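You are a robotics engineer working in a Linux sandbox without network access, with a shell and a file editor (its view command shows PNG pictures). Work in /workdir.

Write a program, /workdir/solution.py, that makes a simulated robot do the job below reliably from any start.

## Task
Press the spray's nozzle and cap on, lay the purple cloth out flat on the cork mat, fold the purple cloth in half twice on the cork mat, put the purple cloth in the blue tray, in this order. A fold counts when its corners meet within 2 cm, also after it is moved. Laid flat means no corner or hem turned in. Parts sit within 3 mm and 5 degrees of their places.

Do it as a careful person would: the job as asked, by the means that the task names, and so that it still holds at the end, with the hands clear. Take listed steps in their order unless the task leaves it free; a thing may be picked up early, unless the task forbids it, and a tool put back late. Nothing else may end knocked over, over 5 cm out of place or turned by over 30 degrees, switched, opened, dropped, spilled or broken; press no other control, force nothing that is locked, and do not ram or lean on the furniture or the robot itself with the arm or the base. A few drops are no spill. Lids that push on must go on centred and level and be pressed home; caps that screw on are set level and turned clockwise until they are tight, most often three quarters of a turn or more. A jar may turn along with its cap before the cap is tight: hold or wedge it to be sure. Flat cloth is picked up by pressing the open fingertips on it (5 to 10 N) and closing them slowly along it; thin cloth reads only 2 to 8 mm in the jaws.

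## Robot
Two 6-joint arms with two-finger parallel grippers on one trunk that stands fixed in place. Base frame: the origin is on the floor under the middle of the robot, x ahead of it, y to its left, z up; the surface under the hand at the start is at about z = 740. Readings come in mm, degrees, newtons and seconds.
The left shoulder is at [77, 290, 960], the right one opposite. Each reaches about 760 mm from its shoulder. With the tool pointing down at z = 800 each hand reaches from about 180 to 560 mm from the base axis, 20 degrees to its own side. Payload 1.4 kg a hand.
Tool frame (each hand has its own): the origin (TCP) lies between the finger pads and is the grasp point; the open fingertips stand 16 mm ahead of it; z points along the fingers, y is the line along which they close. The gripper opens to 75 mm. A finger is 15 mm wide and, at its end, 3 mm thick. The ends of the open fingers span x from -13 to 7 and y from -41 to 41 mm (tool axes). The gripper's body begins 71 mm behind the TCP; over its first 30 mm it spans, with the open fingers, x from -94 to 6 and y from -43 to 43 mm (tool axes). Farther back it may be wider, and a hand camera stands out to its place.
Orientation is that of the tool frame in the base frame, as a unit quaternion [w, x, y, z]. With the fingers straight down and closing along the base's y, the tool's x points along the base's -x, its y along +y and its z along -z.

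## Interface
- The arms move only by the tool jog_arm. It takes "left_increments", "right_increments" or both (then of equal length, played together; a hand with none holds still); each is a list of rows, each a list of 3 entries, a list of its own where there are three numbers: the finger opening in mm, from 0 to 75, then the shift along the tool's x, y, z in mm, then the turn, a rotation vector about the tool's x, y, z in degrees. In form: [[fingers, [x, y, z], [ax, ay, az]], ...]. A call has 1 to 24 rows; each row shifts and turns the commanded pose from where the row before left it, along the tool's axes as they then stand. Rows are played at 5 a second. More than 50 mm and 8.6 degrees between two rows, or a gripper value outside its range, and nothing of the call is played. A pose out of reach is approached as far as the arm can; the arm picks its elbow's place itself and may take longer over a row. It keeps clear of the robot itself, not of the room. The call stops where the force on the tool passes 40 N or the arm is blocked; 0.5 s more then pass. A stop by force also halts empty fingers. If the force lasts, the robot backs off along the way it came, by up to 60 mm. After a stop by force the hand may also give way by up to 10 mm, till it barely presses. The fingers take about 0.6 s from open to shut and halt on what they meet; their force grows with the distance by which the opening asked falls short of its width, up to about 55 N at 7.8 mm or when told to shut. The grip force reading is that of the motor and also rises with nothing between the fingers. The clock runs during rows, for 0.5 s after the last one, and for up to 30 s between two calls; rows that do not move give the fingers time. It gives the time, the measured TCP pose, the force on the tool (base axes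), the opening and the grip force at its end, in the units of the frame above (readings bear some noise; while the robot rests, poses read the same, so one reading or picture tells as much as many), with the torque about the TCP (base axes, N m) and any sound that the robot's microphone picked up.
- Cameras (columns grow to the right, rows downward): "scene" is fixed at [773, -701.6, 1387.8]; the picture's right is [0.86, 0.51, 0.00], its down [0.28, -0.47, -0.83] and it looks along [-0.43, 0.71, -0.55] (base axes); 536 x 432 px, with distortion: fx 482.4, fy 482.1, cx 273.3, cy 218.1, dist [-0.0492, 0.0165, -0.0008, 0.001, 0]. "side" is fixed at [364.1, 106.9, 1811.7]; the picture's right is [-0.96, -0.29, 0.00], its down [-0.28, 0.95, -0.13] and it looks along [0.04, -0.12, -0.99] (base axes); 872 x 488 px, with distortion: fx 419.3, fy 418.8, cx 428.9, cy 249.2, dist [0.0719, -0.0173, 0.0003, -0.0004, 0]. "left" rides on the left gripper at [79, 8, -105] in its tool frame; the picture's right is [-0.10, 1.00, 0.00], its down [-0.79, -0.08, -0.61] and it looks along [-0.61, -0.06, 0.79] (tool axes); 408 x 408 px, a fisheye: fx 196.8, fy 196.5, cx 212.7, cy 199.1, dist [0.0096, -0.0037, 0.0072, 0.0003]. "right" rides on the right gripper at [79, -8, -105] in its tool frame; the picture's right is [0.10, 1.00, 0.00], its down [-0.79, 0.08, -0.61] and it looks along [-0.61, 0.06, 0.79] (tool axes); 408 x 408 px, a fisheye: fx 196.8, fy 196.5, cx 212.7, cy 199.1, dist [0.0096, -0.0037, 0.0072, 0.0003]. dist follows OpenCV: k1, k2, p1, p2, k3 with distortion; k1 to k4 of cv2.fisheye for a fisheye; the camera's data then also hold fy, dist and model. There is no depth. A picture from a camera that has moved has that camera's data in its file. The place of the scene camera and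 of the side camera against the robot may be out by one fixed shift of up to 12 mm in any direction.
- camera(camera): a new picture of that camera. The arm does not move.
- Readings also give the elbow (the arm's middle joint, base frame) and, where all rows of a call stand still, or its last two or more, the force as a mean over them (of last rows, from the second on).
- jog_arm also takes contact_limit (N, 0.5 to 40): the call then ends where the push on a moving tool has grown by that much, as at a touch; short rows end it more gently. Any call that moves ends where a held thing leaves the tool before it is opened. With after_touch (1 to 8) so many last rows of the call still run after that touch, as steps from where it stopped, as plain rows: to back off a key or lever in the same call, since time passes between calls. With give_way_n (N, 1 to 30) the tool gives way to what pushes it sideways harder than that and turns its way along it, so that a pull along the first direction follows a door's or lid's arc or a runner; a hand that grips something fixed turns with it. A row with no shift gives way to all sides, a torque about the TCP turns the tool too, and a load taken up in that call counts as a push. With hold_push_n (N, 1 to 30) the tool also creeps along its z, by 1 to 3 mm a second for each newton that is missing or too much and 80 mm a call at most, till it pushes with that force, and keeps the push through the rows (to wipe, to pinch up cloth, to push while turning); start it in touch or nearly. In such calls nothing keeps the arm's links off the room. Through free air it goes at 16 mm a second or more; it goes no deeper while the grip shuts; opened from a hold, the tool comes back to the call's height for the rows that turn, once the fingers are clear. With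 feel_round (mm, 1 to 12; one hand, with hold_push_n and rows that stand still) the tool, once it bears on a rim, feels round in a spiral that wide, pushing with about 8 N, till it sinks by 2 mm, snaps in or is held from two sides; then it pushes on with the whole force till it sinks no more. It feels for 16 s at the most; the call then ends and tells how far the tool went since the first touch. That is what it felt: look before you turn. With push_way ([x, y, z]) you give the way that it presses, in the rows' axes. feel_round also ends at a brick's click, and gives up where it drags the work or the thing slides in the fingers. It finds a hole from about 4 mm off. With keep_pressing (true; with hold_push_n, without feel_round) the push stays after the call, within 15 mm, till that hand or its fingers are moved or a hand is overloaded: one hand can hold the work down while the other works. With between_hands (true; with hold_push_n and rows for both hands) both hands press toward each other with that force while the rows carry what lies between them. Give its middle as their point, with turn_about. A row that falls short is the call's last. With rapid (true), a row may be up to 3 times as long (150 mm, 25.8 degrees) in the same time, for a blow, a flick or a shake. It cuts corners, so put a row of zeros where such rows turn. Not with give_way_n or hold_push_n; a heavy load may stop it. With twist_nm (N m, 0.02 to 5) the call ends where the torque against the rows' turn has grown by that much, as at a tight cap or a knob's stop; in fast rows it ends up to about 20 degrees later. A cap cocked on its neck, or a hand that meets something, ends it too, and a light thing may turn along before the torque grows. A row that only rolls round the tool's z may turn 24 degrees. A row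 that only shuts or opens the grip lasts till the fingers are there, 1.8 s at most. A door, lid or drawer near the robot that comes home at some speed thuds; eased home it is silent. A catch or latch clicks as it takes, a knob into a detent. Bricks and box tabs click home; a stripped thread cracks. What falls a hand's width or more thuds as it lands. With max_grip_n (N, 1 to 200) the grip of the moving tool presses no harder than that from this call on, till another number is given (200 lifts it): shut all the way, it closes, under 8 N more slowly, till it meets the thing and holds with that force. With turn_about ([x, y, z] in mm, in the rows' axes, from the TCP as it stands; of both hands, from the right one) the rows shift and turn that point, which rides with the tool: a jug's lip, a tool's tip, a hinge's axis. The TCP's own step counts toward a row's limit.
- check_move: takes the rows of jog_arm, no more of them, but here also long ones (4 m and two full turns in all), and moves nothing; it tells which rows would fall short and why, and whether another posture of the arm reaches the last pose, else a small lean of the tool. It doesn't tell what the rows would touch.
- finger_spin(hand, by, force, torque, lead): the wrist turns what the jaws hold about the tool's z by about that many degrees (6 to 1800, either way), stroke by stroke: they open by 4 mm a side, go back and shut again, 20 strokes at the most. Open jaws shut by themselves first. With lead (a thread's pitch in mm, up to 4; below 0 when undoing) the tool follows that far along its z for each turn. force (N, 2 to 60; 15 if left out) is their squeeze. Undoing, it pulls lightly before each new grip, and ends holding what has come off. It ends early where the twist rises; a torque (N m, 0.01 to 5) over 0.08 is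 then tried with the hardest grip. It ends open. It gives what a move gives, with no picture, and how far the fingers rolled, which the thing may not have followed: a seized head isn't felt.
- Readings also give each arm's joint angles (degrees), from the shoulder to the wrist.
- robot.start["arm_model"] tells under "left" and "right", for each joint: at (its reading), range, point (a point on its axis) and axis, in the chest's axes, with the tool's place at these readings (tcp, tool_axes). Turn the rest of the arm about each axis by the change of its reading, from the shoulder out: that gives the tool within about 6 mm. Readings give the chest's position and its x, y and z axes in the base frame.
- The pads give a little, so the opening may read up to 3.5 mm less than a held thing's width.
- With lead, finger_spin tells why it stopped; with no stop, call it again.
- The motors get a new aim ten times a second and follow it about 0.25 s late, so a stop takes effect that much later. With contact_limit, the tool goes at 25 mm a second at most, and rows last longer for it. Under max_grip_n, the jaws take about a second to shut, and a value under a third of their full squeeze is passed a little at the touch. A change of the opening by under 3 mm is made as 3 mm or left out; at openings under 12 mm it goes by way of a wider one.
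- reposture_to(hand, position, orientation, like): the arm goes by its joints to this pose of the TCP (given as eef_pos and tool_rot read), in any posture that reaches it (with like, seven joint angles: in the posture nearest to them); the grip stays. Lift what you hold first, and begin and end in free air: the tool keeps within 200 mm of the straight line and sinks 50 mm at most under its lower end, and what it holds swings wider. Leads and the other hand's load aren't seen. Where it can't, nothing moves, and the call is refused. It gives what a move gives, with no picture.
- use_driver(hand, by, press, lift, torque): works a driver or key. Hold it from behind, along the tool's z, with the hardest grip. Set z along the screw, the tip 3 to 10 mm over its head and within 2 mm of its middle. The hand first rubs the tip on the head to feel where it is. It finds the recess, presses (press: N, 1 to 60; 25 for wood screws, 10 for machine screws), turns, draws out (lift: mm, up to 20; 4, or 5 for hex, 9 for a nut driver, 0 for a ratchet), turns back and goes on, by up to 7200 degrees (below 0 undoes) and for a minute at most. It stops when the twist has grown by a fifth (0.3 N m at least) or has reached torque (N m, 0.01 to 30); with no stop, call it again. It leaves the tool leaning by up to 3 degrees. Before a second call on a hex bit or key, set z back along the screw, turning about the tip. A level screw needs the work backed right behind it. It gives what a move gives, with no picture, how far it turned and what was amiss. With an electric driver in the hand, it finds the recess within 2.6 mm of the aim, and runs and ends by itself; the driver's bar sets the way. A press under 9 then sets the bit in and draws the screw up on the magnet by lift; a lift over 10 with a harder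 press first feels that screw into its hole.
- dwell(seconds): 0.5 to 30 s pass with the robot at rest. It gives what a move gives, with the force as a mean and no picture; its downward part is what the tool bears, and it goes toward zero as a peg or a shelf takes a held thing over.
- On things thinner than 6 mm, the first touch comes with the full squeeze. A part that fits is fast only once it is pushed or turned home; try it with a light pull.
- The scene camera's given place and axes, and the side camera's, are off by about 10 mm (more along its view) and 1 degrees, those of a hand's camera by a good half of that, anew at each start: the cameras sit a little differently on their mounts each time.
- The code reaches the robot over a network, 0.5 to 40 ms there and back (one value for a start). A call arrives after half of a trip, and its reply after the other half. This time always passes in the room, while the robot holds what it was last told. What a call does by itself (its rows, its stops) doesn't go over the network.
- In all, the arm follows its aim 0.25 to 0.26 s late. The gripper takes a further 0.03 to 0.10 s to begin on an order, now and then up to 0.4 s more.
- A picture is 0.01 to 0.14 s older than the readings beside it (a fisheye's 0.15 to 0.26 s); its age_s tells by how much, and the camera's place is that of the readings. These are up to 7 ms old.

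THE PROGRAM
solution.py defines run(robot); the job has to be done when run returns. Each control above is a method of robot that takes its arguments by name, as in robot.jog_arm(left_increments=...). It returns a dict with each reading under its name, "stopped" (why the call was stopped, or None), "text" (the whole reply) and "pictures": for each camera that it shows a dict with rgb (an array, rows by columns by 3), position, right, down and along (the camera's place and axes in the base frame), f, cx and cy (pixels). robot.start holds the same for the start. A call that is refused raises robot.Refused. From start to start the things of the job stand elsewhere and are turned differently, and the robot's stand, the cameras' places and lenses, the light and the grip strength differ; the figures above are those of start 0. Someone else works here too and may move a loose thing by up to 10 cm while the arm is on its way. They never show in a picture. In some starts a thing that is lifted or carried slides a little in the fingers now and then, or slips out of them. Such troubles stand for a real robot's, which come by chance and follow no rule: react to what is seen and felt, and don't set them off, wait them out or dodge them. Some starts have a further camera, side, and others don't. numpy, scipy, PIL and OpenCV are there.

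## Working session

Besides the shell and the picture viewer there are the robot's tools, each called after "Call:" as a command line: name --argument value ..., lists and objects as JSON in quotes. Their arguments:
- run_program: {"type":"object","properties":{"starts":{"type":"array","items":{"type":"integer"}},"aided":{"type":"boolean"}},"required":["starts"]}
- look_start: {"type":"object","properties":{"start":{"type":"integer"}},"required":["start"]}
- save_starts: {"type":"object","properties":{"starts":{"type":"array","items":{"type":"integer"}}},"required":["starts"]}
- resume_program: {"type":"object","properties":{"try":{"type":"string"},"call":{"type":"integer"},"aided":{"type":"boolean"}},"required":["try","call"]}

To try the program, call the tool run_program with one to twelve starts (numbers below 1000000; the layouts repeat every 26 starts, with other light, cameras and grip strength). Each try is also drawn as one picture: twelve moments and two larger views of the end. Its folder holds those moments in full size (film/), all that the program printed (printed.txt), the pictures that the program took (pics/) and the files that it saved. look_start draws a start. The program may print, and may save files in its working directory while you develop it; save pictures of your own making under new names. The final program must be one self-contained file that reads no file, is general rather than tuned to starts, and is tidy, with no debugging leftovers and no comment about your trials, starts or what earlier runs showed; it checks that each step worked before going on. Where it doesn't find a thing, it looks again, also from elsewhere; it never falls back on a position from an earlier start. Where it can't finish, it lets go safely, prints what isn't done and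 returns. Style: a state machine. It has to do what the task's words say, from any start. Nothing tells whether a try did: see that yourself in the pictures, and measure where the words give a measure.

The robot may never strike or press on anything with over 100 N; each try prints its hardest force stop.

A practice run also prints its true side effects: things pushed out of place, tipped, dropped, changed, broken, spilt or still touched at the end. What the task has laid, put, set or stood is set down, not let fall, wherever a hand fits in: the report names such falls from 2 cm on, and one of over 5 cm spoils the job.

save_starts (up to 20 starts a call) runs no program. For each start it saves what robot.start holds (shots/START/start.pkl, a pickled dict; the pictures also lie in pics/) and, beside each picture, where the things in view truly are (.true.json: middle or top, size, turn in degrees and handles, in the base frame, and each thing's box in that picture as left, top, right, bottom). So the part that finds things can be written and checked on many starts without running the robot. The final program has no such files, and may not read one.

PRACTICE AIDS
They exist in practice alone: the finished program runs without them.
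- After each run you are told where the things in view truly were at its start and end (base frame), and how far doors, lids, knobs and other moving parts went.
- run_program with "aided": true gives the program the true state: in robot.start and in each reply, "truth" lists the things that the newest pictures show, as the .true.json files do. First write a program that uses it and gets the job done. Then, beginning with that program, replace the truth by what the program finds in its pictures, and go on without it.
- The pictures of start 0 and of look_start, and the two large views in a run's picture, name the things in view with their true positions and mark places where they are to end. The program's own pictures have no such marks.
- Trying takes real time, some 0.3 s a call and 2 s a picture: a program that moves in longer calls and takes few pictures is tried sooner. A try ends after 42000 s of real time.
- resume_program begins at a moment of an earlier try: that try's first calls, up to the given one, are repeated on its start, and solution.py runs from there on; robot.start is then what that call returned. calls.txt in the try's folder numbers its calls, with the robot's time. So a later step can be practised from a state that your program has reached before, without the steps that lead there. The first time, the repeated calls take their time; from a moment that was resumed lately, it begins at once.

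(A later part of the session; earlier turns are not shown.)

```bash
cd /workdir && cat src/job.py src/clothsee.py
```

```text
# ---------------------------------------------------------------- the job

class Job:
    """The state machine. Each state does one step, checks it and returns the next state."""

    # Places over the mat's middle (x, y outward, z) and postures (yaw, tilt, lean) from which a hand sees the mat.
    SIGHTS = [(-80, 250, 250, -20, 0, 0), (-20, 150, 200, -60, 15, 0), (40, 130, 185, 20, 25, 10), (-60, 110, 130, -90, -15, 10),
              (-60, 120, 230, 40, -10, -15), (60, 200, 220, -30, 35, 0), (-110, 170, 185, -30, 10, -20)]
    # Places (x, y from the mat's middle) and postures (yaw, tilt) from which the right hand sees the spray's parts.
    LOOKOUTS = [(-150, -230, -15, 0), (-40, -330, 35, 20), (0, -150, -45, 20), (60, -200, -10, 35), (-100, -100, 0, 10),
                (-100, -380, 60, -5), (-140, -140, -70, -15)]

    def __init__(self, robot):
        self.rig = Rig(robot)
        self.left, self.right = self.rig.arms
        self.loose = [Nozzle, Cap]
        self.bottle = self.part = self.seen = None
        self.held_last, self.areas = [], []
        self.visits = {}

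    def count(self, name, most):
        """Count one more go at something, and give up if there have been too many."""
        self.visits[name] = self.visits.get(name, 0) + 1
        if self.visits[name] > most:
            raise GiveUp(f"{name} did not work in {most} goes")
        return self.visits[name]

    def calibrate(self):
        """Find the mat, and fit both arms' models and the fixed cameras to it."""
        rig = self.rig
        self.count("finding the mat", 3)
        rig.mat = Mat.find([View(rig.picture(name)) for name in rig.fixed])
        if rig.mat is None:
            raise Failed("the mat is not to be seen")
        middle = vec(np.clip(rig.mat.centre[0], 420.0, 470.0), *rig.mat.centre[1:])
        glide(rig, {arm: home(arm) for arm in rig.arms}, {arm: [OPEN] for arm in rig.arms})
        for arm in rig.arms:
            side = arm.kin.sign
            for x, y, z, yaw, tilt, lean in self.SIGHTS:
                pose = middle + vec(x, side * y, z), tool_axes(side * yaw, tilt, side * lean)
                if arm.margin(*pose) > 2.0:
                    glide(rig, {arm: pose})
                    arm.look()
            glide(rig, {arm: home(arm)})
            if len(arm.model.poses) < 4:
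                raise Failed(f"the {arm.side} hand's camera does not show the mat")
        return self.find_parts

    def find_parts(self):
        """Look over the bench for the bottle and the loose parts."""
        rig, arm, kind = self.rig, self.right, self.loose[0]
        go = self.count(f"putting the {kind.name} on", 9)
        views = [rig.look("scene")]
        views = views if rig.fixed["scene"] is not None else []
        wanted = [Bottle] + [kind for kind in self.loose[::-1] if not isinstance(arm.held, kind)]
        rig.posts = {}
        for x, y, yaw, tilt in self.LOOKOUTS:
            pose = vec(max(min(rig.mat.centre[0], 500.0) + x, 290.0), rig.mat.centre[1] + y, 985.0), tool_axes(yaw, tilt)
            if strain(arm, *pose) < 1000.0:
                glide(rig, {arm: pose}, None if arm.held else {arm: [OPEN]})
                views.append(arm.look())
            if len(views) > 3:
                found = {}
                for each in wanted:
                    found[each] = each.find(views, rig.mat, [part for part in found.values() if part])
                if all(found.values()):
                    break
        st('found', 'bottle', 'nozzle', 'cap')
        rig.posts = {part.name: part.post for part in found.values() if part}
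        if found[Bottle] is None:
            raise Failed("the bottle is not to be seen standing on the bench")
        self.bottle, self.part = found[Bottle], found.get(kind)
        self.bottle.orient(views)
        return self.push_part if arm.held else self.inspect_part if self.part else self.check_part

    def inspect_part(self):
        """See from close by how the part rests."""
        arm, part, views = self.right, self.part, []
        out = outward(arm, part.centre)
        for turn in (-35.0, 35.0, None, 90.0, -90.0):
            turn = wrap(2.0 * (heading(self.part.axis) - out)) / 2.0 if turn is None else turn
            views.append(peek(arm, part.centre, out + turn))
            if len(views) > 1:
                self.part = type(part).rested(views, self.rig.mat, part.centre, (3.5, 1.5, 0.5, 0.2))
                log('   inspect', self.part.centre, self.part.axis, [round(self.part.agreement(view), 2) for view in views])
                st('seen', part.name)
                if max(self.part.agreement(view) for view in views[-2:]) < 0.6:
                    raise Failed(f"the {part.name} is not where it was seen")
                if self.part.orient(views):
                    self.rig.posts[part.name] = self.part.post
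                    return self.take_part if self.part.axis[2] < -0.7 else self.turn_part
        raise Failed(f"the {part.name}'s open end is not to be seen")

    def turn_part(self):
        self.count(f"standing the {self.part.name} up", 8)
        self.part = turn_over(self.right, self.part)
        return self.inspect_part

    def take_part(self):
        """Pick the standing part up with a tilt of the hand that also suits the push."""
        arm, part = self.right, self.part
        picks = grasp_poses(arm, part, FINE)[1] + 0.1 * np.abs(wrap(FINE_YAWS - outward(arm, part.centre)))
        puts = pressing_costs(arm, self.bottle, part.seat + part.hold, FINE)
        costs = picks + puts.reshape(-1, 72).min(1).repeat(72) + np.abs(FINE_TILTS - 10.0)
        log('   take', yt(FINE[costs.argmin()]), costs.min(), picks[costs.argmin()])
        awkward = costs.min() > puts.min() + 100.0 or FINE_TILTS[costs.argmin()] > max(FINE_TILTS[puts.argmin()], 10.0) + 6.0
        if awkward and norm(part.centre - free_spot(self.rig, part)) > 80.0:
            self.count(f"fetching the {part.name}", 4)
            grasp(arm, part, FINE[(picks + np.abs(FINE_TILTS - 10.0)).argmin()])
            self.part = type(part)(put_aside(arm) + UP * part.height)
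            return self.inspect_part
        grasp(arm, part, FINE[costs.argmin()])
        return self.push_part

    def push_part(self):
        if not push_on(self.right, self.bottle):
            put_aside(self.right)
            raise Failed("the part did not go on the bottle")
        let_go(self.right)
        return self.check_part

    def check_part(self):
        """Measure how high the part sits on the bottle."""
        arm, bottle, kind = self.right, self.bottle, self.loose[0]
        views = [peek(arm, bottle.foot + UP * 80.0, outward(arm, bottle.centre) + turn) for turn in (55.0, -55.0)]
        bottle.fit(views, (3.0, 1.0, 0.3, 0.1))
        self.rig.posts["bottle"] = bottle.post
        seat = bottle.foot + UP * (kind.seat + kind.length / 2)
        part = kind(seat + UP * 8.0, -UP).fit(views, (3.5, 1.0, 0.3, 0.1), [UP])
        proud = part.centre[2] - seat[2]
        log('RESULT', kind.name, part.centre - seat, [round(each.agreement(view), 2) for view in views for each in (part, bottle)])
        st('end', kind.name, 'bottle')
        if max(part.agreement(view) for view in views) < 0.45:
            raise Failed(f"the {kind.name} is not on the bottle")
        if proud > 1.8 and self.count(f"pressing the {kind.name} home", 99) <= 3:
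            press_home(arm, bottle, kind)
            return self.check_part
        if proud > 3.0:
            raise GiveUp(f"the {kind.name} sits {proud:.0f} mm too high")
        self.loose.pop(0)
        return self.find_parts if self.loose else self.look_at_cloth

    def look_at_cloth(self):
        """Tell from the cloth's outline whether it lies flat on the mat, or else how to open it further."""
        self.count("laying the cloth flat", 30)
        seen = self.seen = survey(self.rig)
        quad = Quad(seen)
        show(seen, quad, 'look')
        on_mat = (np.abs(self.rig.mat.local(quad.corners)) < MAT_HALF - 2.0).all()
        if on_mat and quad.sides.min() > SIDE - 12.0 and quad.gaps.max() < 9.0 and quad.wobble < 9.0:
            self.held_last, self.areas = [], []
            return self.fold_first
        self.areas.append(seen.area)
        stuck = len(self.areas) > 4 and max(self.areas[-4:]) < min(max(self.areas[:-4]) + 0.03, 0.88)
        away = np.abs(self.rig.mat.local(seen.centre)).max() > 170.0
        return self.fetch_cloth if stuck or away else self.spread_cloth

    def fetch_cloth(self):
        """Bring the cloth to the mat with one hand, which also shakes its folds out."""
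        self.held_last, self.areas = [], []
        fetch(self.rig, self.seen, sorted(self.seen.corners, key=lambda corner: norm(corner.point - self.rig.mat.centre) + corner.angle))
        return self.look_at_cloth

    def spread_cloth(self):
        grips = choose_grips(self.rig, self.seen, self.held_last)
        if grips is None:
            return self.fetch_cloth
        unlike, tips, postures = grips
        mark(tips, unlike)
        self.held_last = spread(self.rig, self.seen, tips, postures)
        return self.look_at_cloth

    def fold_first(self):
        """Fold the near half under the far half."""
        rig, quad = self.rig, Quad(self.seen)
        middles = quad.corners + quad.ways / 2.0
        ends = middles[[middles[:, 1].argmax(), middles[:, 1].argmin()]]
        line = unit(ends[0] - ends[1])
        tips = {arm: end - arm.kin.sign * line * 15.0 for arm, end in zip(rig.arms, ends)}
        before()
        pinch_crease(rig, self.seen, tips, np.cross(line, UP), PAR['o1'], 6.0, [vec(x, 0.0, z) for x, z in ((-60.0, 50.0), (-120.0, 0.0))])
        fold(rig, rig.arms, along(180.0), work_place(rig) - vec(120.0, 0.0, 0.0), PAR['lean'])
        self.seen = survey(rig)
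        show(self.seen, Quad(self.seen), 'fold1')
        return self.fold_second

    def fold_second(self):
        """Fold the left half under the right half."""
        rig, quad = self.rig, Quad(self.seen)
        longer = quad.sides.argmax() % 2
        way = unit(quad.ways[longer] - quad.ways[longer + 2])
        before()
        pinch_crease(rig, self.seen, {self.left: quad.centre}, way * np.sign(way[1]), PAR['o2'], 9.0, ())
        fold(rig, [self.left], along(90.0), at_height([max(quad.centre[0], rig.mat.centre[0] - 60.0), rig.mat.centre[1] + 110.0], MAT_Z), PAR['lean'])
        self.seen = survey(rig)
        show(self.seen, Quad(self.seen), 'fold2')
        return self.stow_cloth

    def stow_cloth(self):
        rig, quad = self.rig, Quad(self.seen)
        rig.tray = find_tray(rig)
        middles = quad.corners + quad.ways / 2.0
        crease = middles[:, 1].argmax()
        way = unit(np.cross(quad.ways[crease], UP))
        stow(rig, self.seen, middles[crease] - way * PAR['in'], way, PAR['o3'], PAR['p3'])
        self.seen = survey(rig)
        show(self.seen, Quad(self.seen), 'tray')
        return None

    def recover(self):
        """Get the hands clear after a step that did not work, and start again from what is to be seen."""
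        rig = self.rig
        if rig.mat is None:
            return self.calibrate
        if not self.loose:
            self.put_cloth_down()
        for arm in rig.arms:
            if arm.held is None and arm.width < 30.0:
                arm.fingers(arm.width + 20.0, 3)
            if arm.point[2] < 940.0:
                arm.move(at_height(arm.point, min(arm.point[2] + 100.0, 950.0)), arm.axes, step=15.0)
        return self.find_parts if self.loose else self.look_at_cloth

    def put_cloth_down(self):
        """Lay down a cloth that is still held."""
        arms = holding(self.rig)
        if len(arms) == 2:
            self.rig.play({arm: path(arm.aimed, tip_pose(at_height(tip_of(arm.aimed), MAT_Z + 25.0), arm.aimed[1]), 20.0) for arm in arms})
            release(self.rig, arms)
        elif arms:
            other = self.left if arms[0] is self.right else self.right
            glide(self.rig, {other: home(other)}, {other: [OPEN]})
            drape(self.rig, arms[0])


# ---------------------------------------------------------------- seeing the cloth

SIDE = 297.0


def purple(image):
    """How purple each pixel is, from 0 to 1."""
    red, green, blue = np.moveaxis(image, -1, 0)
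    return np.clip((np.minimum(red, blue) - green) / (red + green + blue + 0.08) / 0.07, 0.0, 1.0)


def bare(image):
    """How surely each pixel shows the bench, the mat or the tray, from 0 to 1."""
    return (1.0 - purple(image)) * ((image.max(-1) > 0.55) | (image[..., 0] > 1.5 * image[..., 2] + 0.05))


class TopMap:
    """A plan of the bench at 1 mm a cell; rows run along x and columns along y."""

    def __init__(self, low, high):
        self.low = np.asarray(low, float)[:2]
        x, y = np.meshgrid(np.arange(low[0], high[0]), np.arange(low[1], high[1]), indexing="ij")
        self.xy = np.stack([x, y], -1)

    def of(self, view, image, z):
        return view.sample(image, np.dstack([self.xy, np.full(self.xy.shape[:2], z)]))


def cloth_map(views, plan, z=MAT_Z + 2.0):
    """Cells that some view shows purple and none shows as bare bench, mat or tray."""
    cloth, ground = (np.max([plan.of(view, kind(view.image), z) for view in views], axis=0) for kind in (purple, bare))
    return (cloth > 0.5) & (ground < 0.5)


class Outline:
    """The cloth's outline on the bench, as points 1 mm apart, with its convex corners."""

    def __init__(self, mask, plan):
        contour = max(cv2.findContours(mask.astype(np.uint8), cv2.RETR_EXTERNAL, cv2.CHAIN_APPROX_NONE)[0], key=len)
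        points = ndimage.gaussian_filter1d(contour[:, 0, ::-1] + plan.low, 1.5, axis=0, mode="wrap")
        points = np.vstack([points, points[:1]])
        length = np.concatenate([[0.0], np.cumsum(norm(np.diff(points, axis=0)))])
        steps = np.arange(0.0, length[-1], 1.0)
        self.points = np.column_stack([np.interp(steps, length, column) for column in points.T] + [0 * steps + MAT_Z])
        self.area = cv2.contourArea(contour) / SIDE ** 2
        self.centre = at_height(plan.xy[mask].mean(0), MAT_Z)
        if self.turning(20).sum() < 0:
            self.points = self.points[::-1]
        turning = self.turning(22)
        peaks = (turning == ndimage.maximum_filter1d(turning, 41, mode="wrap")) & (turning > 28.0)
        self.corners = [Corner(self, index) for index in np.flatnonzero(peaks)]

    def turning(self, reach):
        ahead = np.roll(self.points, -reach, 0) - self.points
        return wrap(heading(ahead) - heading(np.roll(ahead, reach, 0)))

    def stretch(self, first, last):
        return self.points[np.arange(first, last) % len(self.points)]


class Corner:
    """A convex corner of the outline: its point, its inner angle and the direction into the cloth."""

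    def __init__(self, outline, index):
        self.index = index
        self.point = outline.points[index]
        back, ahead = outline.stretch(index - 40, index - 8)[::-1], outline.stretch(index + 8, index + 40)
        self.sides = [unit(side[16:].mean(0) - side[:16].mean(0)) for side in (back, ahead)]
        self.angle = np.degrees(np.arccos(np.clip(self.sides[0] @ self.sides[1], -1.0, 1.0)))
        self.inward = unit(unit(back.mean(0) - self.point) + unit(ahead.mean(0) - self.point))


class Quad:
    """Four straight lines fitted to an outline. The corners run anticlockwise."""

    def __init__(self, outline):
        points = outline.points
        box = np.pad(cv2.boxPoints(cv2.minAreaRect(points[:, :2].astype(np.float32))), [(0, 0), (0, 1)], constant_values=MAT_Z)
        corners = box[np.argsort(heading(box - box.mean(0)))].astype(float)
        for _ in range(4):
            ways = np.roll(corners, -1, 0) - corners
            share = ((points[:, None] - corners) * ways).sum(-1) / norm(ways) ** 2
            off = np.cross(points[:, None] - corners, unit(ways))[..., 2]
            lines = []
            for k in range(4):
                near = (np.abs(off).argmin(1) == k) & (np.abs(share[:, k] - 0.5) < 0.42)
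                slope, shift = np.polyfit(share[near, k], off[near, k], 1) if near.sum() > 20 else (0.0, 0.0)
                out = np.cross(unit(ways[k]), UP)
                lines.append((corners[k] + shift * out, ways[k] + slope * out))
            corners = np.array([p + u * np.cross(q - p, v)[2] / np.cross(u, v)[2] for (p, u), (q, v) in zip(lines[-1:] + lines, lines)])
        self.corners, self.centre = corners, corners.mean(0)
        self.ways = np.roll(corners, -1, 0) - corners
        self.sides = norm(self.ways)
        self.gaps = norm(points[:, None] - corners).min(0)
        self.wobble = np.abs(off).min(1).max()


def reach_of(view, point, way, aside, span):
    """How far the cloth reaches from a point along a way, on lines moved aside by a vector, within a span of distances."""
    steps = np.arange(*span, 0.5)
    points = point + steps[:, None] * way + np.linspace(0.0, 1.0, 7)[:, None, None] * aside
    shown = view.sample(purple(view.image), points) > 0.5
    return float(np.median(steps[len(steps) - 1 - shown[:, ::-1].argmax(1)]))


class Tray:
    """The blue tray: a square with a low rim."""

    HALF, FLOOR, RIM = 108.0, 744.0, 770.0

    def __init__(self, centre, yaw):
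        self.centre, self.axes = at_height(centre, self.FLOOR), rot(2, yaw)

    @classmethod
    def find(cls, views, mat):
        """The tray, if the views together show all of it."""
        plan = TopMap(mat.centre - [250.0, 100.0, 0.0], mat.centre + [480.0, 620.0, 0.0])
        mask = np.zeros(plan.xy.shape[:2], bool)
        for view in views:
            red, green, blue = np.moveaxis(view.image / (view.image.sum(-1, keepdims=True) + 0.1), -1, 0)
            shown = ((green - red > 0.05) & (blue - green > 0.06)).astype(np.float32)
            mask |= (plan.of(view, shown, cls.FLOOR) > 0.5) & (plan.of(view, shown, cls.RIM) > 0.5)
        patches = blobs(mask, 5000)
        if not patches:
            return None
        centre, sides, yaw = cv2.minAreaRect(plan.xy[patches[0]].astype(np.float32))
        log('   tray', np.array(centre) - mat.centre[:2], np.array(sides), yaw)
        return cls(centre, (yaw + 45.0) % 90.0 - 45.0) if np.abs(np.array(sides) - 2.0 * cls.HALF).max() < 22.0 else None

    def local(self, points):
        return ((points - self.centre) @ self.axes)[..., :2]
```

```bash
cd /workdir && cat src/arm.py src/plan.py
```

```text
# ---------------------------------------------------------------- arms

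class Failed(Exception):
    """A step did not work; the message says what was seen or felt."""


class GiveUp(Exception):
    """The job cannot be finished; the message says why."""


def path(start, end, step=30.0, turn=7.0):
    """Evenly spaced poses on the straight way from one pose to another, without the first."""
    spin = to_rotvec(start[1].T @ end[1])
    count = int(np.ceil(max(1.0, norm(end[0] - start[0]) / step, norm(spin) / turn)))
    return [(start[0] + (end[0] - start[0]) * k / count, start[1] @ from_rotvec(spin * k / count))
            for k in range(1, count + 1)]


class Arm:
    """One arm. Its point and axes are the true pose of the tool, as far as the model knows it."""

    LINK_GIVE = vec(0.04, 0.04, 0.05, 0.5, 0.7, 0.7)
    MOTOR_GIVE = vec(0.15, 0.125, 0.125, 1.8, 2.2, 2.5)

    def __init__(self, rig, side, start):
        self.rig, self.side = rig, side
        self.kin = Kinematics(start["arm_model"][side], start["chest position"])
        self.read(start)
        camera = View(start["pictures"][side])
        point, axes = self.aim = self.kin.forward(self.q)
        self.model = TrueArm(self.kin, (axes.T @ (camera.origin - point), axes.T @ camera.axes))
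        self.grip = min(self.width, OPEN)
        self.held, self.unloaded = None, []

    def read(self, reply):
        angles = np.delete(np.array(reply[self.side + "_joint angles"], float), 2)
        self.q = self.kin.inverse(np.array(reply[self.side + "_eef_pos"], float), self.kin.forward(angles)[1])
        if np.abs(self.q - angles).max() > 1.0:
            self.q = angles
        self.width = reply[self.side + "_grip_width"]
        self.force = np.array(reply.get(self.side + "_mean force") or reply[self.side + "_ft_force"], float)

    @property
    def pose(self):
        return self.model.tool(self.q)

    @property
    def point(self):
        return self.pose[0]

    @property
    def axes(self):
        return self.pose[1]

    @property
    def aimed(self):
        """The true pose that the motors are told to hold."""
        return self.model.tool(self.kin.inverse(*self.aim))

    def resync(self, lost, exact=False):
        """Keep the notion of the commanded pose near the measured one: stops and limits change it."""
        point, axes = self.kin.forward(self.q)
        miss, turn = point - self.aim[0], to_rotvec(self.aim[1].T @ axes)
        share = 1.0 if lost else 0.0 if exact else 1.0 if norm(miss) > 20.0 or norm(turn) > 6.0 else 0.15
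        self.aim = self.aim[0] + share * miss, self.aim[1] @ from_rotvec(share * turn)

    def margin(self, point, axes):
        return self.kin.margin(self.model.joints(point, axes))

    def rows(self, poses, grips):
        """Rows that take the commanded pose through true poses, and the commanded pose after each."""
        rows, aims = [], [self.aim]
        for pose, grip in zip(poses, grips):
            point, axes = aims[-1]
            goal = aims[-1] if pose is None else self.kin.forward(self.model.joints(*pose))
            shift, turn = axes.T @ (goal[0] - point), to_rotvec(axes.T @ goal[1])
            shift, turn = shift / max(1.0, norm(shift) / 49.0), turn / max(1.0, norm(turn) / 8.5)
            rows.append([float(np.clip(grip, 0.0, OPEN)), shift.tolist(), turn.tolist()])
            aims.append((point + axes @ shift, axes @ from_rotvec(turn)))
        return rows, aims[1:]

    def play(self, poses, grips=None, **options):
        return self.rig.play({self: poses}, None if grips is None else {self: grips}, **options)

    def move(self, point, axes=None, step=30.0, grip=None, **options):
        start = self.aimed
        poses = path(start, (np.asarray(point, float), start[1] if axes is None else axes), step)
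        return self.play(poses, None if grip is None else [grip] * len(poses), **options)

    def shift(self, by, **options):
        return self.move(self.aimed[0] + by, **options)

    def sink(self, goal, axes, most=3.0, step=2.5, onward=False):
        """Go straight down to a point in short steps, or till the push passes most (N), gives way or something snaps.

        Under a push the soft joints would swing the tool aside, so the command leads against that.
        It starts in free air unless it goes onward from a touch. Returns the push, the height and whether it snapped."""
        self.unloaded = self.unloaded if onward else []
        point, push, peak, snapped = self.point, 3.0 * onward, 0.0, False
        for _ in range(70):
            give = vec(0.0, 0.0, -np.clip(point[2] - goal[2], 0.5, step), 0.0, 0.0, 0.0)
            if push:
                give = self.kin.deflection(self.q, self.LINK_GIVE + self.MOTOR_GIVE)
                give *= -min(3.0, 4.0 / give[2])
            lean = to_rotvec(axes @ self.axes.T) - self.kin.deflection(self.q, self.LINK_GIVE)[3:] * push
            lean *= 0.25 * (norm(lean) > 1.5)
            aside = at_height(goal - point, 0.0) * (0.8 if push else 0.45)
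            aimed = self.aimed
            stopped = self.play([(aimed[0] + give[:3] + aside, from_rotvec(give[3:] + lean) @ aimed[1]), None, None], exact=True)
            recent = self.unloaded[-8:] or [self.force[2]]
            push = self.force[2] - np.median(recent)
            if push < np.clip(np.ptp(recent) + 1.5, 3.0, 6.0):
                self.unloaded.append(self.force[2])
                push = 0.0
            point = self.point + self.kin.deflection(self.q, self.LINK_GIVE)[:3] * push
            peak, snapped = max(peak, push), "snap" in str(self.rig.reply.get("heard"))
            log('      sink', round(push, 1), point - goal, self.force, snapped)
            if snapped or stopped or push > most or peak > max(push + 6.0, 9.0) or point[2] < goal[2] + 0.4:
                break
            if push and norm((point - goal)[:2]) > 7.0:
                break
        return push, point[2], snapped

    def fingers(self, opening, rows=1, **options):
        openings = np.linspace(min(self.width, OPEN), opening, rows + 1)[1:]
        return self.play([None] * rows, openings, **options)

    def glimpse(self):
        """The hand camera's view, placed by the arm's model alone: best for seeing things against the hand."""
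        self.play([None] * 2)
        view = View(self.rig.picture(self.side))
        view.origin, view.axes = self.model.camera(self.q)
        return view

    def look(self):
        """The hand camera's view, placed by the mat. A view from a new posture also refines the model."""
        view = self.glimpse()
        if all(np.abs(pose[0] - self.q).max() > 5.0 for pose in self.model.poses):
            self.model.learn(view, self.q, self.width, self.rig.mat)
        view.origin, view.axes = self.model.camera(self.q)
        self.rig.mat.locate(view, (0.25, 1.5))
        return view


class Rig:
    """The robot: both arms and the fixed cameras."""

    def __init__(self, robot):
        self.robot = robot
        self.left, self.right = self.arms = [Arm(self, side, robot.start) for side in ("left", "right")]
        self.fixed = {name: None for name in ("scene", "side") if name in robot.start["pictures"]}
        self.mat = self.tray = None
        self.posts = {}

    def picture(self, name):
        return self.robot.camera(camera=name)["pictures"][name]

    def look(self, name):
        """A fixed camera's view, placed by the mat the first time that it shows the mat well."""
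        view = View(self.picture(name))
        if self.fixed[name] is not None:
            view.origin, view.axes = self.fixed[name]
        elif self.mat.locate(view, (1.0, 15.0)) is not None:
            self.fixed[name] = view.origin, view.axes
        view.placed = self.fixed[name] is not None
        return view

    def play(self, poses, grips=None, exact=False, **options):
        """Play poses (None: stay) and openings for one arm or both. Returns why it stopped, if it did."""
        grips = grips or {}
        count = max(len(p) for p in poses.values())
        plans = {}
        for arm, way in poses.items():
            openings = list(grips.get(arm, [arm.grip]))
            plans[arm] = arm.rows(list(way) + [None] * (count - len(way)), openings + openings[-1:] * count)
        for first in range(0, count, 24):
            rows = {arm.side + "_increments": plan[0][first:first + 24] for arm, plan in plans.items()}
            self.reply = self.robot.jog_arm(**rows, **options)
            for arm in self.arms:
                arm.read(self.reply)
            for arm, (played, aims) in plans.items():
                last = min(first + 24, count) - 1
                arm.grip, arm.aim = played[last][0], aims[last]
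                arm.resync(bool(self.reply["stopped"]) or "hold_push_n" in options, exact)
            if self.reply["stopped"]:
                return self.reply["stopped"]
        return None


# ---------------------------------------------------------------- choosing postures

PAD = vec(2.0, 0.0, 16.0)
HAND_BALLS = np.array([[-14, 20, -25, 14], [-40, 22, -55, 20], [-76, 34, -90, 22], [-20, 34, -90, 22],
                       [-26, 72, -118, 18], [-66, 58, -118, 18]], float)
HAND_BALLS = np.vstack([HAND_BALLS, HAND_BALLS * [1, -1, 1, 1],
                        [[-44, 0, -150, 48], [-52, 0, -200, 64], [40, 0, -135, 14], [80, 0, -104, 22]]])
BALL_RADII = np.concatenate([HAND_BALLS[:, 3], [40.0, 36.0, 36.0, 36.0, 50.0, 62.0]])
CHEST_X, CHEST_TOP = 165.0, 960.0
# Room round the mat that is not the job's (low and high corner): wall, parts board, repair stand, leaflet.
KEEP_OUT = np.array([[[-900, 480, 0], [900, 900, 2000]], [[-85, -500, 0], [135, -328, 757]],
                     [[-85, -900, 0], [135, -500, 782]], [[162, -900, 0], [360, -353, 1005]]], float)
YAWS, TILTS = (grid.ravel() for grid in np.meshgrid(np.arange(-180.0, 180.0, 7.5), np.arange(-20.0, 76.0, 5.0)))
POSTURES = tool_axes(YAWS, TILTS)
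EASINGS = np.array([from_rotvec([x, y, 0.0]) @ rot(2, z) for x in range(-70, 71, 10) for y in range(-70, 71, 10)
                    for z in (-90, -65, -45, -30, -15, 0, 15, 30, 45, 65, 90) if np.hypot(x, y) < 75.0])


def angle_between(a, b):
    return np.degrees(np.arccos(np.clip(((a * b).sum((-1, -2)) - 1.0) / 2.0, -1.0, 1.0)))


def lowest_tip(axes):
    """How far the fingertips reach below the TCP."""
    return -axes[..., 2, 2] * 16.0 + np.maximum(-axes[..., 2, 0] * 7.0, axes[..., 2, 0] * 13.0)


def tip_pose(tip, axes, pad=PAD):
    """The pose that puts a spot of the pads over a point and the fingertips' lowest corner at its height."""
    point = tip - axes @ pad
    point[..., 2] = tip[..., 2] + lowest_tip(axes)
    return point, axes


def tip_of(pose):
    return at_height(pose[0] + pose[1] @ PAD, pose[0][2] - lowest_tip(pose[1]))


def balls(arm, point, axes):
    """Centres of balls that cover the hand and the forearm."""
    _, elbow, wrist, hand = arm.kin.chain(arm.kin.inverse(point, axes))[:4]
    links = [elbow + (wrist - elbow) * share for share in (0.0, 0.25, 0.5, 0.75, 1.0)] + [(wrist + hand) / 2]
    return np.concatenate([point[..., None, :] + HAND_BALLS[:, :3] @ np.swapaxes(axes, -1, -2), np.stack(links, -2)], -2)


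def gap(first, second):
    """The least distance between two sets of balls."""
    squares = (first ** 2).sum(-1)[..., None] + (second ** 2).sum(-1)[..., None, :] - 2.0 * first @ np.swapaxes(second, -1, -2)
    return (np.sqrt(np.abs(squares)) - BALL_RADII[:, None] - BALL_RADII).min((-1, -2))


def headroom(centres, rig, posts=None):
    """The least distance of balls from the bench, the chest, the room kept out of, the tray's rim and upright posts."""
    x, y, z = np.moveaxis(centres, -1, 0)
    chest = np.hypot(np.maximum(x - CHEST_X, 0.0), np.maximum(z - CHEST_TOP, 0.0))
    room = np.minimum(z - TABLE_Z, chest)
    local = np.concatenate([rig.mat.local(centres), z[..., None]], -1)
    for low, high in KEEP_OUT:
        room = np.minimum(room, norm(np.maximum(np.maximum(low - local, local - high), 0.0)))
    if rig.tray is not None:
        beside = np.abs(np.abs(rig.tray.local(centres)).max(-1) - Tray.HALF)
        room = np.minimum(room, np.hypot(np.maximum(beside - 3.0, 0.0), np.maximum(z - Tray.RIM, 0.0)))
    for place, radius, top in (rig.posts if posts is None else posts).values():
        beside = np.maximum(norm(centres[..., :2] - place[:2]) - radius, 0.0)
        room = np.minimum(room, np.hypot(beside, np.maximum(z - top, 0.0)))
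    return (room - BALL_RADII).min(-1)


def strain(arm, point, axes, lifts=(0.0,), spare=3.0, posts=None):
    """A cost for what poses lack of reach and room, also when lifted; 1000 or more if they cannot be taken."""
    cost = 0.0
    for lift in lifts:
        margin = arm.margin(point + UP * lift, axes)
        room = headroom(balls(arm, point + UP * lift, axes), arm.rig, posts)
        cost = cost + 1000.0 * (margin < spare) + 4.0 * np.maximum(8.0 - margin, 0.0)
        cost = cost + 1000.0 * (room < 2.0) + 2.0 * np.maximum(12.0 - room, 0.0)
    return cost


def best_postures(tips, options, costs, lifts=(0.0,)):
    """The cheapest of each arm's options for its fingertips' spot that keep the arms apart, and the cost of them all."""
    arms = list(tips)
    costs = [costs[arm] + strain(arm, *tip_pose(tips[arm], options[arm]), lifts) for arm in arms]
    order = [np.argsort(cost)[:150] for cost in costs]
    if len(arms) == 1:
        return {arms[0]: options[arms[0]][order[0][0]]}, costs[0].min()
    first, second = (balls(arm, *tip_pose(tips[arm], options[arm][best])) for arm, best in zip(arms, order))
    apart = gap(first[:, None], second[None])
    total = costs[0][order[0]][:, None] + costs[1][order[1]] + 1000.0 * (apart < 30.0) + 4.0 * np.maximum(60.0 - apart, 0.0)
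    picks = np.unravel_index(total.argmin(), total.shape)
    return {arm: options[arm][best[pick]] for arm, best, pick in zip(arms, order, picks)}, total.min()


def home(arm):
    """A pose at the arm's own side, clear of the work."""
    return vec(300.0, 290.0 * arm.kin.sign, 1030.0), tool_axes(0.0, 5.0)


def joint_ways(ends, step=35.0):
    """Poses for each arm between two sets of joint angles, in equal numbers of rows, kept from dipping to the bench."""
    for count in range(1, 200):
        ways = {arm: arm.model.tool(a + (b - a) * np.linspace(0, 1, count + 1)[:, None]) for arm, (a, b) in ends.items()}
        if all(norm(np.diff(points, axis=0)).max() < step and angle_between(axes[1:], axes[:-1]).max() < 7.5
               for points, axes in ways.values()):
            break
    for points, _ in ways.values():
        points[:, 2] = np.maximum(points[:, 2], min(points[0, 2], points[-1, 2], MAT_Z + 110.0))
    return ways


def glide(rig, goals, grips=None):
    """Move hands through free air by their joints, by the shortest route that keeps them clear."""
    now = {arm: arm.kin.inverse(*arm.aim) for arm in rig.arms}
    end = {arm: arm.model.joints(*goals[arm]) if arm in goals else now[arm] for arm in rig.arms}
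    rest = {arm: arm.model.joints(*home(arm)) for arm in rig.arms}
    stops = {arm: [(now[arm], now[arm]), (end[arm], end[arm]), (now[arm], end[arm])]
             + [(rest[arm], rest[arm]), (rest[arm], end[arm]), (now[arm], rest[arm])] * (arm in goals) for arm in rig.arms}
    routes = [[now, end]] + [[now, *({rig.left: a, rig.right: b} for a, b in zip(left, right)), end]
                             for left in stops[rig.left] for right in stops[rig.right]]
    best = None
    for route in sorted(routes, key=lambda r: sum(max(np.abs(a[arm] - b[arm]).max() for arm in a) for a, b in zip(r, r[1:]))):
        legs = [joint_ways({arm: (a[arm], b[arm]) for arm in a}) for a, b in zip(route, route[1:])
                if any(a[arm] is not b[arm] for arm in a)]
        if not legs:
            return None
        ways = {arm: [np.concatenate([leg[arm][k][1:] for leg in legs]) for k in (0, 1)] for arm in rig.arms}
        covers = [balls(arm, *ways[arm]) for arm in rig.arms]
        room = np.min([gap(*covers) - 35.0] + [headroom(cover, rig) for arm, cover in zip(rig.arms, covers) if arm in goals], 0)
        lack = min(15.0, room[0], room[-1]) - 1.0 - room.min()
        if best is None or lack < best[0]:
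            best = lack, ways
        if lack <= 0.0:
            break
    if best[0] > 15.0:
        raise Failed("there is no clear way for the arms")
    return rig.play({arm: list(zip(*best[1][arm])) for arm in goals}, grips)


def plan_carry(starts, ways, wishes, step=22.0):
    """Poses that lead fingertips along ways together, each hand as near as it can be to the axes wished for, and their cost."""
    last, poses, worst = starts, {arm: [] for arm in ways}, 0.0
    for k in range(len(next(iter(ways.values())))):
        tips = {arm: way[k] for arm, way in ways.items()}
        options = {arm: EASINGS @ wishes[arm][k] for arm in ways}
        costs = {arm: angle_between(EASINGS, np.eye(3)) + angle_between(options[arm], last[arm][1]) ** 2 / 60.0 for arm in ways}
        postures, cost = best_postures(tips, options, costs)
        goals, worst = {arm: tip_pose(tips[arm], postures[arm]) for arm in ways}, max(worst, cost)
        count = max(len(path(last[arm], goals[arm], step)) for arm in ways)
        for arm in ways:
            start, spin = tip_of(last[arm]), to_rotvec(last[arm][1].T @ postures[arm])
            poses[arm] += [tip_pose(start + (tips[arm] - start) * share, last[arm][1] @ from_rotvec(spin * share))
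                           for share in np.arange(1, count + 1) / count]
        last = goals
    return poses, worst
```

```bash
cd /workdir && cat src/dev.py src/exp_base.py src/exp_job.py src/exp_fold.py src/exp_prim.py tools/dev.sh tools/build.sh
```

```text
import pickle,os,io,builtins,traceback
np.set_printoptions(precision=1,suppress=True,linewidth=160)
_log=open('dev.txt','w')
NCALL=[0];CALLS=[]
def log(*a):
    print(f'[{NCALL[0]}]',*[np.round(x,2) if isinstance(x,float) else x for x in a],file=_log,flush=True)
class Wrap:
    def __init__(s,robot): s.r=robot;s.start=robot.start;s.Refused=robot.Refused;s.truth={};s.note(robot.start);s.pics=[];s.rig=None
    def note(s,r):
        for t in r.get('truth') or []:
            if 'centre' in t or t['name'] not in s.truth: s.truth[t['name']]=t
    def __getattr__(s,n):
        def f(**k):
            r=getattr(s.r,n)(**k);NCALL[0]+=1;s.note(r)
            if n!='camera': CALLS.append((NCALL[0],n,k,{a:b for a,b in r.items() if a not in('pictures','truth','text')}))
            if r.get('stopped'): log('STOP',n,r['stopped'])
            for l in r.get('text','').split('\n'):
                if l and not l.startswith(('t:','left_','right_','chest','left joints','right joints','stopped in row','stops so far','hardest press')) and n!='camera': log('TEXT',l[:300])
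            return r
        return f
SHOTS=[]
_View=View
class View(_View):
    def __init__(s,p):
        super().__init__(p); s.pic=p; s.n=NCALL[0]; s.tag=''
        w=W[0]
        if w is not None:
            s.truth=dict(w.truth)
            if w.rig is not None and w.rig.mat is not None: s.arms={a.side:(a.pose,a.width,a.q,a.model.camera_mount()) for a in w.rig.arms}
        SHOTS.append(s)
W=[None]
def dump():
    rig=W[0].rig
    pickle.dump(({a:b for a,b in W[0].start.items() if a not in('pictures','truth','text')},CALLS),open('calls.pkl','wb'))
    pickle.dump(dict(mat=(rig.mat.centre,rig.mat.axes) if rig and rig.mat else None,shots=[{k:v for k,v in s.__dict__.items() if k in('pic','n','tag','truth','arms','origin','axes','mount')} for s in SHOTS]),open('shots.pkl','wb'))
def T(name):
    return [t for n,t in W[0].truth.items() if name in n][0]
def world(p):
    m=W[0].rig.mat
    return m.centre+(np.array(p,float)-MATTRUE[0])@m.axes.T
MATTRUE=[None]
class _P(pickle.Pickler):
    def persistent_id(s,o): return 'robot' if o is W[0] else None
    def reducer_override(s,o):
        if isinstance(o,type) and globals().get(o.__name__) is o and o.__name__ in MINE: return _cls,(o.__name__,)
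        return NotImplemented
def _cls(n): return globals()[n]
def _enc(o,seen):
    if o is W[0]: return ('@robot',)
    if isinstance(o,type): return ('@cls',o.__name__)
    if type(o).__name__ in MINE:
        if id(o) in seen: return ('@ref',id(o))
        seen.add(id(o)); return ('@obj',type(o).__name__,id(o),_enc({k:v for k,v in o.__dict__.items() if k not in('reply','pic','truth','seen','arms0')},seen))
    if isinstance(o,dict): return ('@dict',[(_enc(k,seen),_enc(v,seen)) for k,v in o.items()])
    if isinstance(o,list): return [_enc(v,seen) for v in o]
    if isinstance(o,tuple): return ('@tup',[_enc(v,seen) for v in o])
    return o
def _dec(o,seen):
    if isinstance(o,list): return [_dec(v,seen) for v in o]
    if isinstance(o,tuple):
        if o[0]=='@robot': return W[0]
        if o[0]=='@cls': return globals()[o[1]]
        if o[0]=='@ref': return seen[o[1]]
        if o[0]=='@tup': return tuple(_dec(v,seen) for v in o[1])
        if o[0]=='@dict': return {_dec(k,seen):_dec(v,seen) for k,v in o[1]}
        x=seen[o[2]]=object.__new__(globals()[o[1]]);x.__dict__.update(_dec(o[3],seen));return x
    return o
class _Mine:
    def __contains__(s,n): return isinstance(globals().get(n),type) and getattr(globals()[n],'__module__','')==Rig.__module__ and n!='Wrap'
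MINE=_Mine()
def checkpoint(name,extra=None):
    rig=W[0].rig
    rig.left.play([None])
    W[0].truth['@last']={k:v for k,v in LAST.items() if k in('prs','before')}
    pickle.dump((_enc((rig,extra),set()),NCALL[0],MATTRUE[0],W[0].truth),open(f'ck_{rig.reply["t"]:.1f}.pkl','wb'))
    log('CHECKPOINT',name,'t',rig.reply['t'],'call',NCALL[0])
def begin(robot):
    W[0]=w=Wrap(robot)
    if robot.start['t']>0:
        import glob
        fs=sorted(glob.glob(f'/workdir/runs/*/ck_{robot.start["t"]:.1f}.pkl'))
        for f in fs[::-1]:
            st,NCALL[0],MATTRUE[0],tr=pickle.load(open(f,'rb'))
            rig,extra=_dec(st,{})
            if norm(rig.right.kin.forward(rig.right.q)[0]-robot.start['right_eef_pos'])<1.5: break
        else: raise SystemExit('no checkpoint '+str(fs))
        w.truth={**tr,**w.truth};LAST.update(tr.get('@last',{}));w.rig=rig;[a.resync(False) for a in rig.arms];rig.reply=robot.start
        return rig,extra
    if 'cork mat' in w.truth: MATTRUE[0]=np.array(w.truth['cork mat']['top'])
    return None,None
def run(robot):
    rig,extra=begin(robot)
    try: experiment(W[0],rig,extra)
    except Exception:
        log(traceback.format_exc()); print('EXC',traceback.format_exc()[-100:])
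    finally: dump()
def tc(): return np.array([world(c) for c in T('cloth')['own_corners']])
def yt(A): return int(heading(-A[:,0])),int(round(np.degrees(np.arcsin(-A[2,0]))))
def spy(tag):
    if MATTRUE[0] is None or not globals().get('SPY'): return
    W[0].rig.look('scene').tag=tag; log('   spy',tag,tc().round().astype(int).tolist())
LAST={}
import random
def LEAN():
    LAST['lean']=random.choice(globals().get('LEANS',[0.,25.])); return LAST['lean']
def before():
    if MATTRUE[0] is not None: LAST['before']=tc()
def px(plan,p): return tuple(np.int32(np.array(plan.xy.shape[:2])-1-(np.asarray(p)[:2]-plan.low))[::-1].tolist())
def save_top():
    im=LAST['im']; plan=LAST['plan']; c=LAST['c']
    u,v=px(plan,c); u=int(np.clip(u,240,im.shape[1]-240)); v=int(np.clip(v,220,im.shape[0]-220))
    out=im[v-220:v+220,u-240:u+240].copy()
    cv2.putText(out,LAST['text'],(5,432),0,.7,(0,255,255),2); cv2.imwrite(LAST['file'],out)
def mark(tips,unlike):
    for p in tips.values(): cv2.circle(LAST['im'],px(LAST['plan'],p),9,(0,255,0),2)
    LAST['text']+=f' u{unlike:.0f}'; save_top()
    if MATTRUE[0] is not None: log('   choose',round(unlike),[(int(norm(tc()-p).argmin()),int(norm(tc()-p).min())) for p in tips.values()])
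def show(o,q,tag):
    plan=o.plan; view=o.views[0]
    im=np.clip(plan.of(view,view.image,745)[::-1,::-1,::-1]*190,0,255).astype(np.uint8).copy()
    for p in o.points[::4]: cv2.circle(im,px(plan,p),0,(0,255,255),-1)
    for k in o.corners: cv2.putText(im,str(int(k.angle)),px(plan,k.point-k.inward*16),0,.55,(255,255,255),1)
    text=f'{tag} a{o.area:.2f}'
    log('   QUAD',tag,'area',round(o.area,3),'sides',q.sides,'gaps',q.gaps,'wob',round(q.wobble,1))
    if MATTRUE[0] is not None:
        C=tc(); t=T('cloth'); text+=f" o{t['lies_open']}"
        for i,p in enumerate(C):
            cv2.circle(im,px(plan,p),4,(0,0,255),-1);cv2.putText(im,f'{i}:{int(p[2]-743)}',px(plan,p+[-16,0,0]),0,.55,(0,0,255),1)
        log('   TRUE',tag,t['lies_open'],'top',t['top_z'],'sides',norm(C-np.roll(C,-1,0)).round(),'z',(C[:,2]-743).round())
        if tag=='fold1':
            B=LAST['before']; far=np.argsort(-B[:,0]); prs=[(i,min(far[2:],key=lambda j:abs(B[j,1]-B[i,1]))) for i in sorted(far[:2],key=lambda i:-B[i,1])]
            LAST['prs']=prs; log('   MISS1 lean',LAST.get('lean'),[(C[i]-C[j]).round().tolist() for i,j in prs])
            text+=' m'+str([int(norm(C[i]-C[j])) for i,j in prs])
        if tag in('fold2','tray') and 'prs' in LAST:
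            (a,b),(c,d)=LAST['prs']; m=int(norm(C[:,None]-C).max())
            log('   MISS2',tag,'lean',LAST.get('lean'),'max',m,'first',[(C[i]-C[j]).round().tolist() for i,j in LAST['prs']],'second',[(C[i]-C[j]).round().tolist() for i,j in ((c,a),(d,b))])
            text+=f' m{m}'
    LAST.update(im=im,plan=plan,text=text,c=o.centre,file=f'top_{NCALL[0]:04d}.png'); save_top()
PAR=dict(o1=46.,o2=62.,o3=50.,p3=10.,lean=25.,off=(0.,0.,0.));PAR['in']=32.
def OFF(arm,n): return PAR['off'][2 if n==1 else int(arm.side=='right')]
def next_variant():
    for i,v in enumerate(globals().get('VARIANTS',[])):
        try: os.mkdir(f'/tmp/var_{TAG}_{i}')
        except FileExistsError: continue
        PAR.update(v); log('VARIANT',v); return
def tw(n): return world(T(n)['centre'])
def st(tag,*names):
    if MATTRUE[0] is None: return
    log('   ',tag,[(n,tw(n).round(1).tolist(),T(n).get('yaw'),T(n).get('tilt')) for n in names if any(n in k for k in W[0].truth)])
def misalign(arm,held,bottle):
    if MATTRUE[0] is None: return
    believed=arm.point+arm.axes@held.centre-bottle.centre; true=tw(held.name)-tw('bottle')+UP*13.5
    e=true-believed; a=unit(np.cross(arm.axes[:,1],UP))
    log('   MISALIGN ahead',round(e@a,1),'side',round(e@arm.axes[:,1],1),'z',round(e[2],1),yt(arm.axes))
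def experiment(w,rig,extra):
    if rig is None: job=Job(w); w.rig=job.rig; name='calibrate'
    else: job,name=extra
    name=(rig and globals().get('FORCE')) or name
    state=getattr(job,name); next_variant()
    if not hasattr(job.rig,'tray'): job.rig.tray=None
    if globals().get('NOSPRAY') and job.rig.mat is not None and MATTRUE[0] is not None: job.rig.posts={'bottle':Bottle(tw('bottle')-UP*13.5).post}
    if not hasattr(job,'seen'):
        job.seen=survey(job.rig) if not job.loose and name!='look_at_cloth' else None
    if globals().get('NOSPRAY') and job.loose:
        job.loose=[]; job.find_parts=job.look_at_cloth
    while state and state.__name__ not in STOP and getattr(job.rig,'reply',{'t':0})['t']<globals().get('TMAX',400):
        log('STATE',state.__name__,getattr(job.rig,'reply',{'t':0})['t'])
        try: state=state()
        except (Failed,w.Refused) as e:
            log('FAILED',e); state=job.recover
        if 'find_parts' in job.__dict__ and job.rig.mat is not None and len(job.right.model.poses)>3: del job.find_parts; job.rig.posts={'bottle':Bottle(tw('bottle')-UP*13.5).post}
        if state and state.__name__ in CHECK: checkpoint(state.__name__,(job,state.__name__))
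    log('END',job.visits)
def snap(arm,tag):
    v=arm.glimpse(); v.tag=tag
def rake(rig,spots,depth,lean,push=6.,margin=8.,fixed=1.):
    P,cost=pinch_postures({a:(e+i*15,i) for a,(e,i) in spots.items()},3.0)
    log('   rake cost',round(cost),[yt(p) for p in P.values()])
    tips={};sh={}
    for a,(e,i) in spots.items():
        A=rot(2,wrap(2*(heading(i)-heading(P[a][:,1])))/2)@P[a]; P[a]=from_rotvec(np.cross(i,UP)*lean)@A
        tips[a]=at_height(e+i*(depth[a]-margin)/2,MAT_Z); sh[a]=i*(depth[a]+margin)/2*fixed
    glide(rig,{a:tip_pose(tips[a]+UP*90,P[a]) if a in tips else home(a) for a in rig.arms})
    goals={a:tip_pose(tips[a]-5*at_height(P[a][:,2],0)+UP*14,P[a]) for a in tips}
    rig.play({a:path(a.aimed,goals[a],15.)+[None] for a in tips},{a:[depth[a]+margin] for a in tips}); settle(rig,goals)
    for a in tips:
        stroke(rig,{a:sh[a]},(depth[a]+margin,0.),push)
        log('   raked',a.side,a.width,'tip-edge',(tip_of(a.pose)-spots[a][0]).round(1)); snap(a,'raked')
    log('   corners',tc().round().astype(int).tolist())
def flip(rig,ends,height,leanend=0.):
    arms=list(ends); S={a:tip_of(a.aimed) for a in arms}; A={a:a.aimed[1] for a in arms}
    way=unit(at_height(ends[arms[0]]-S[arms[0]],0))
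    prof=[(.05,.3),(.2,.75),(.45,1.),(.7,.8),(.9,.35),(1.,.12),(1.,0.)]
    for part in (prof[:3],prof[3:]):
        carry(rig,{a:[S[a]+(ends[a]-S[a])*s+UP*height*h for s,h in part] for a in arms},{a:[from_rotvec(np.cross(UP,way)*leanend*s)@A[a] for s,h in part] for a in arms},18.)
        spy('flip')
    settle(rig,{a:tip_pose(ends[a],a.aimed[1]) for a in arms})
    for a in arms: log('   at',a.side,a.width,(tip_of(a.pose)-ends[a]).round(1)); snap(a,'down')
    rig.play(dict.fromkeys(arms,[None]*3),dict.fromkeys(arms,[8.,16.,24.]))
    rise(rig,arms,UP*60); rig.play({arms[0]:[None]*3}); spy('free')
    for a in arms: snap(a,'free')
def x_fold1(job):
    rig=job.rig; spy('start'); before(); C=tc(); o=np.argsort(C[:,0])
    near=sorted(C[o[:2]],key=lambda p:-p[1]); far=sorted(C[o[2:]],key=lambda p:-p[1])
    h=unit(at_height(near[0]-near[1],0)); i=np.cross(h,UP); D=dict(zip(rig.arms,PAR['d']))
    rake(rig,{a:(at_height(n-a.kin.sign*h*PAR['side'],MAT_Z),i) for a,n in zip(rig.arms,near)},D,PAR['rl'],fixed=PAR['fixed'])
    hf=unit(at_height(far[0]-far[1],0)); span=norm(tip_of(rig.left.pose)-tip_of(rig.right.pose))
    flip(rig,{a:at_height((far[0]+far[1])/2+a.kin.sign*hf*span/2-np.cross(hf,UP)*D[a]*PAR['k'],MAT_Z+9) for a in rig.arms},110.)
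    job.seen=survey(rig); show(job.seen,Quad(job.seen),'fold1')
    return job.fold_second
PAR.update(d=(22.,32.),side=16.,rl=3.,fixed=1.,k=.9)
def _named(f,name):
    def g(self): return f(self)
    g.__name__=name; return g
Job.fold_first=_named(x_fold1,'fold_first')
def cs(tag):
    W[0].rig.look('scene').tag=tag; C=tc(); log('   ',tag,(C-[0,0,743]).round().astype(int).tolist()); return C
def goto(arm,tip,A,opening,h=12.):
    rig=arm.rig
    if norm(tip_of(arm.pose)-tip)>100 or angle_between(arm.axes,A)>20: glide(rig,{a:tip_pose(tip+UP*90,A) if a is arm else home(a) for a in rig.arms})
    g=tip_pose(tip-5*at_height(A[:,2],0)+UP*h,A); arm.play(path(arm.aimed,g,15.)+[None],[opening]); settle(rig,{arm:g})
def nudge(arm,tip,by,push):
    P,c=pinch_postures({arm:(tip,by)},0.); goto(arm,tip,P[arm],4.,16.)
    stroke(arm.rig,{arm:by},(4.,4.),push); log('   nudge',by,(tip_of(arm.pose)-tip).round(1),arm.force); rise(arm.rig,[arm],UP*40)
def cpinch(arm,corner,inward,depth,opening,shut,push=6.,lift=50.,jaws=None,un=True):
    rig=arm.rig; tip=at_height(corner+inward*depth,MAT_Z); jaws=np.cross(UP,inward) if jaws is None else jaws
    P,c=pinch_postures({arm:(tip,jaws)},2.); goto(arm,tip,P[arm],opening,16.)
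    stroke(rig,{arm:np.zeros(3)},(opening,shut),push); log('   cpinch',yt(P[arm]),'w',arm.width,'F',rig.reply[arm.side+'_grip_force'],(tip_of(arm.pose)-tip).round(1)); snap(arm,'pinched')
    p=arm.aimed; arm.move(p[0]+UP*lift,step=12.); cs('up'); snap(arm,'up'); arm.move(p[0]+UP*5,step=12.)
    if un: stroke(rig,{arm:np.zeros(3)},(shut,opening),3.)
    else: arm.fingers(opening,4)
    rise(rig,[arm],UP*60); cs('down'); snap(arm,'down')
def x_prim(job):
    rig=job.rig; L,R=rig.arms; C=cs('start')
    for yaw in (-120.,-60.):
        v=peek(L,C[1]+[-15,-15,0],yaw,130.); v.tag='peek'
    nudge(L,at_height(C[0]+[-22,-22,0],MAT_Z+3),vec(0.,14.,0.),2.); C=cs('nudged')
    nudge(L,at_height(C[0]+[-22,-22,0],MAT_Z+3),vec(-15.,0.,0.),2.); C=cs('nudged')
    nudge(L,at_height(C[0]+[-22,-22,0],MAT_Z+3),vec(15.,0.,0.),2.); C=cs('nudged')
    cpinch(L,(C[0]+C[1])/2,unit(vec(-1,-1,0)),26.,44.,3.,un=False); C=tc()
    cpinch(R,(C[2]+C[3])/2,unit(vec(-1,1,0)),20.,64.,3.,un=False)
Job.fold_second=_named(x_prim,'fold_second')
#!/bin/bash
# usage: dev.sh "python settings"   (dev build of the state machine)
cd /workdir; (cat src/kin.py src/view.py src/calib.py src/arm.py src/plan.py src/parts.py src/spray.py src/clothsee.py src/cloth.py src/job.py src/dev.py src/exp_base.py src/exp_job.py $EXTRA; echo "STOP=();CHECK=()"; echo "$1") > solution.py; python3 -m py_compile solution.py
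#!/bin/bash
# usage: build.sh exp_file   (dev build)
cd /workdir; cat src/kin.py src/view.py src/calib.py src/arm.py $(for f in $EXTRA; do echo src/$f.py; done) src/dev.py src/exp_base.py $1 > solution.py; python3 -m py_compile solution.py
```

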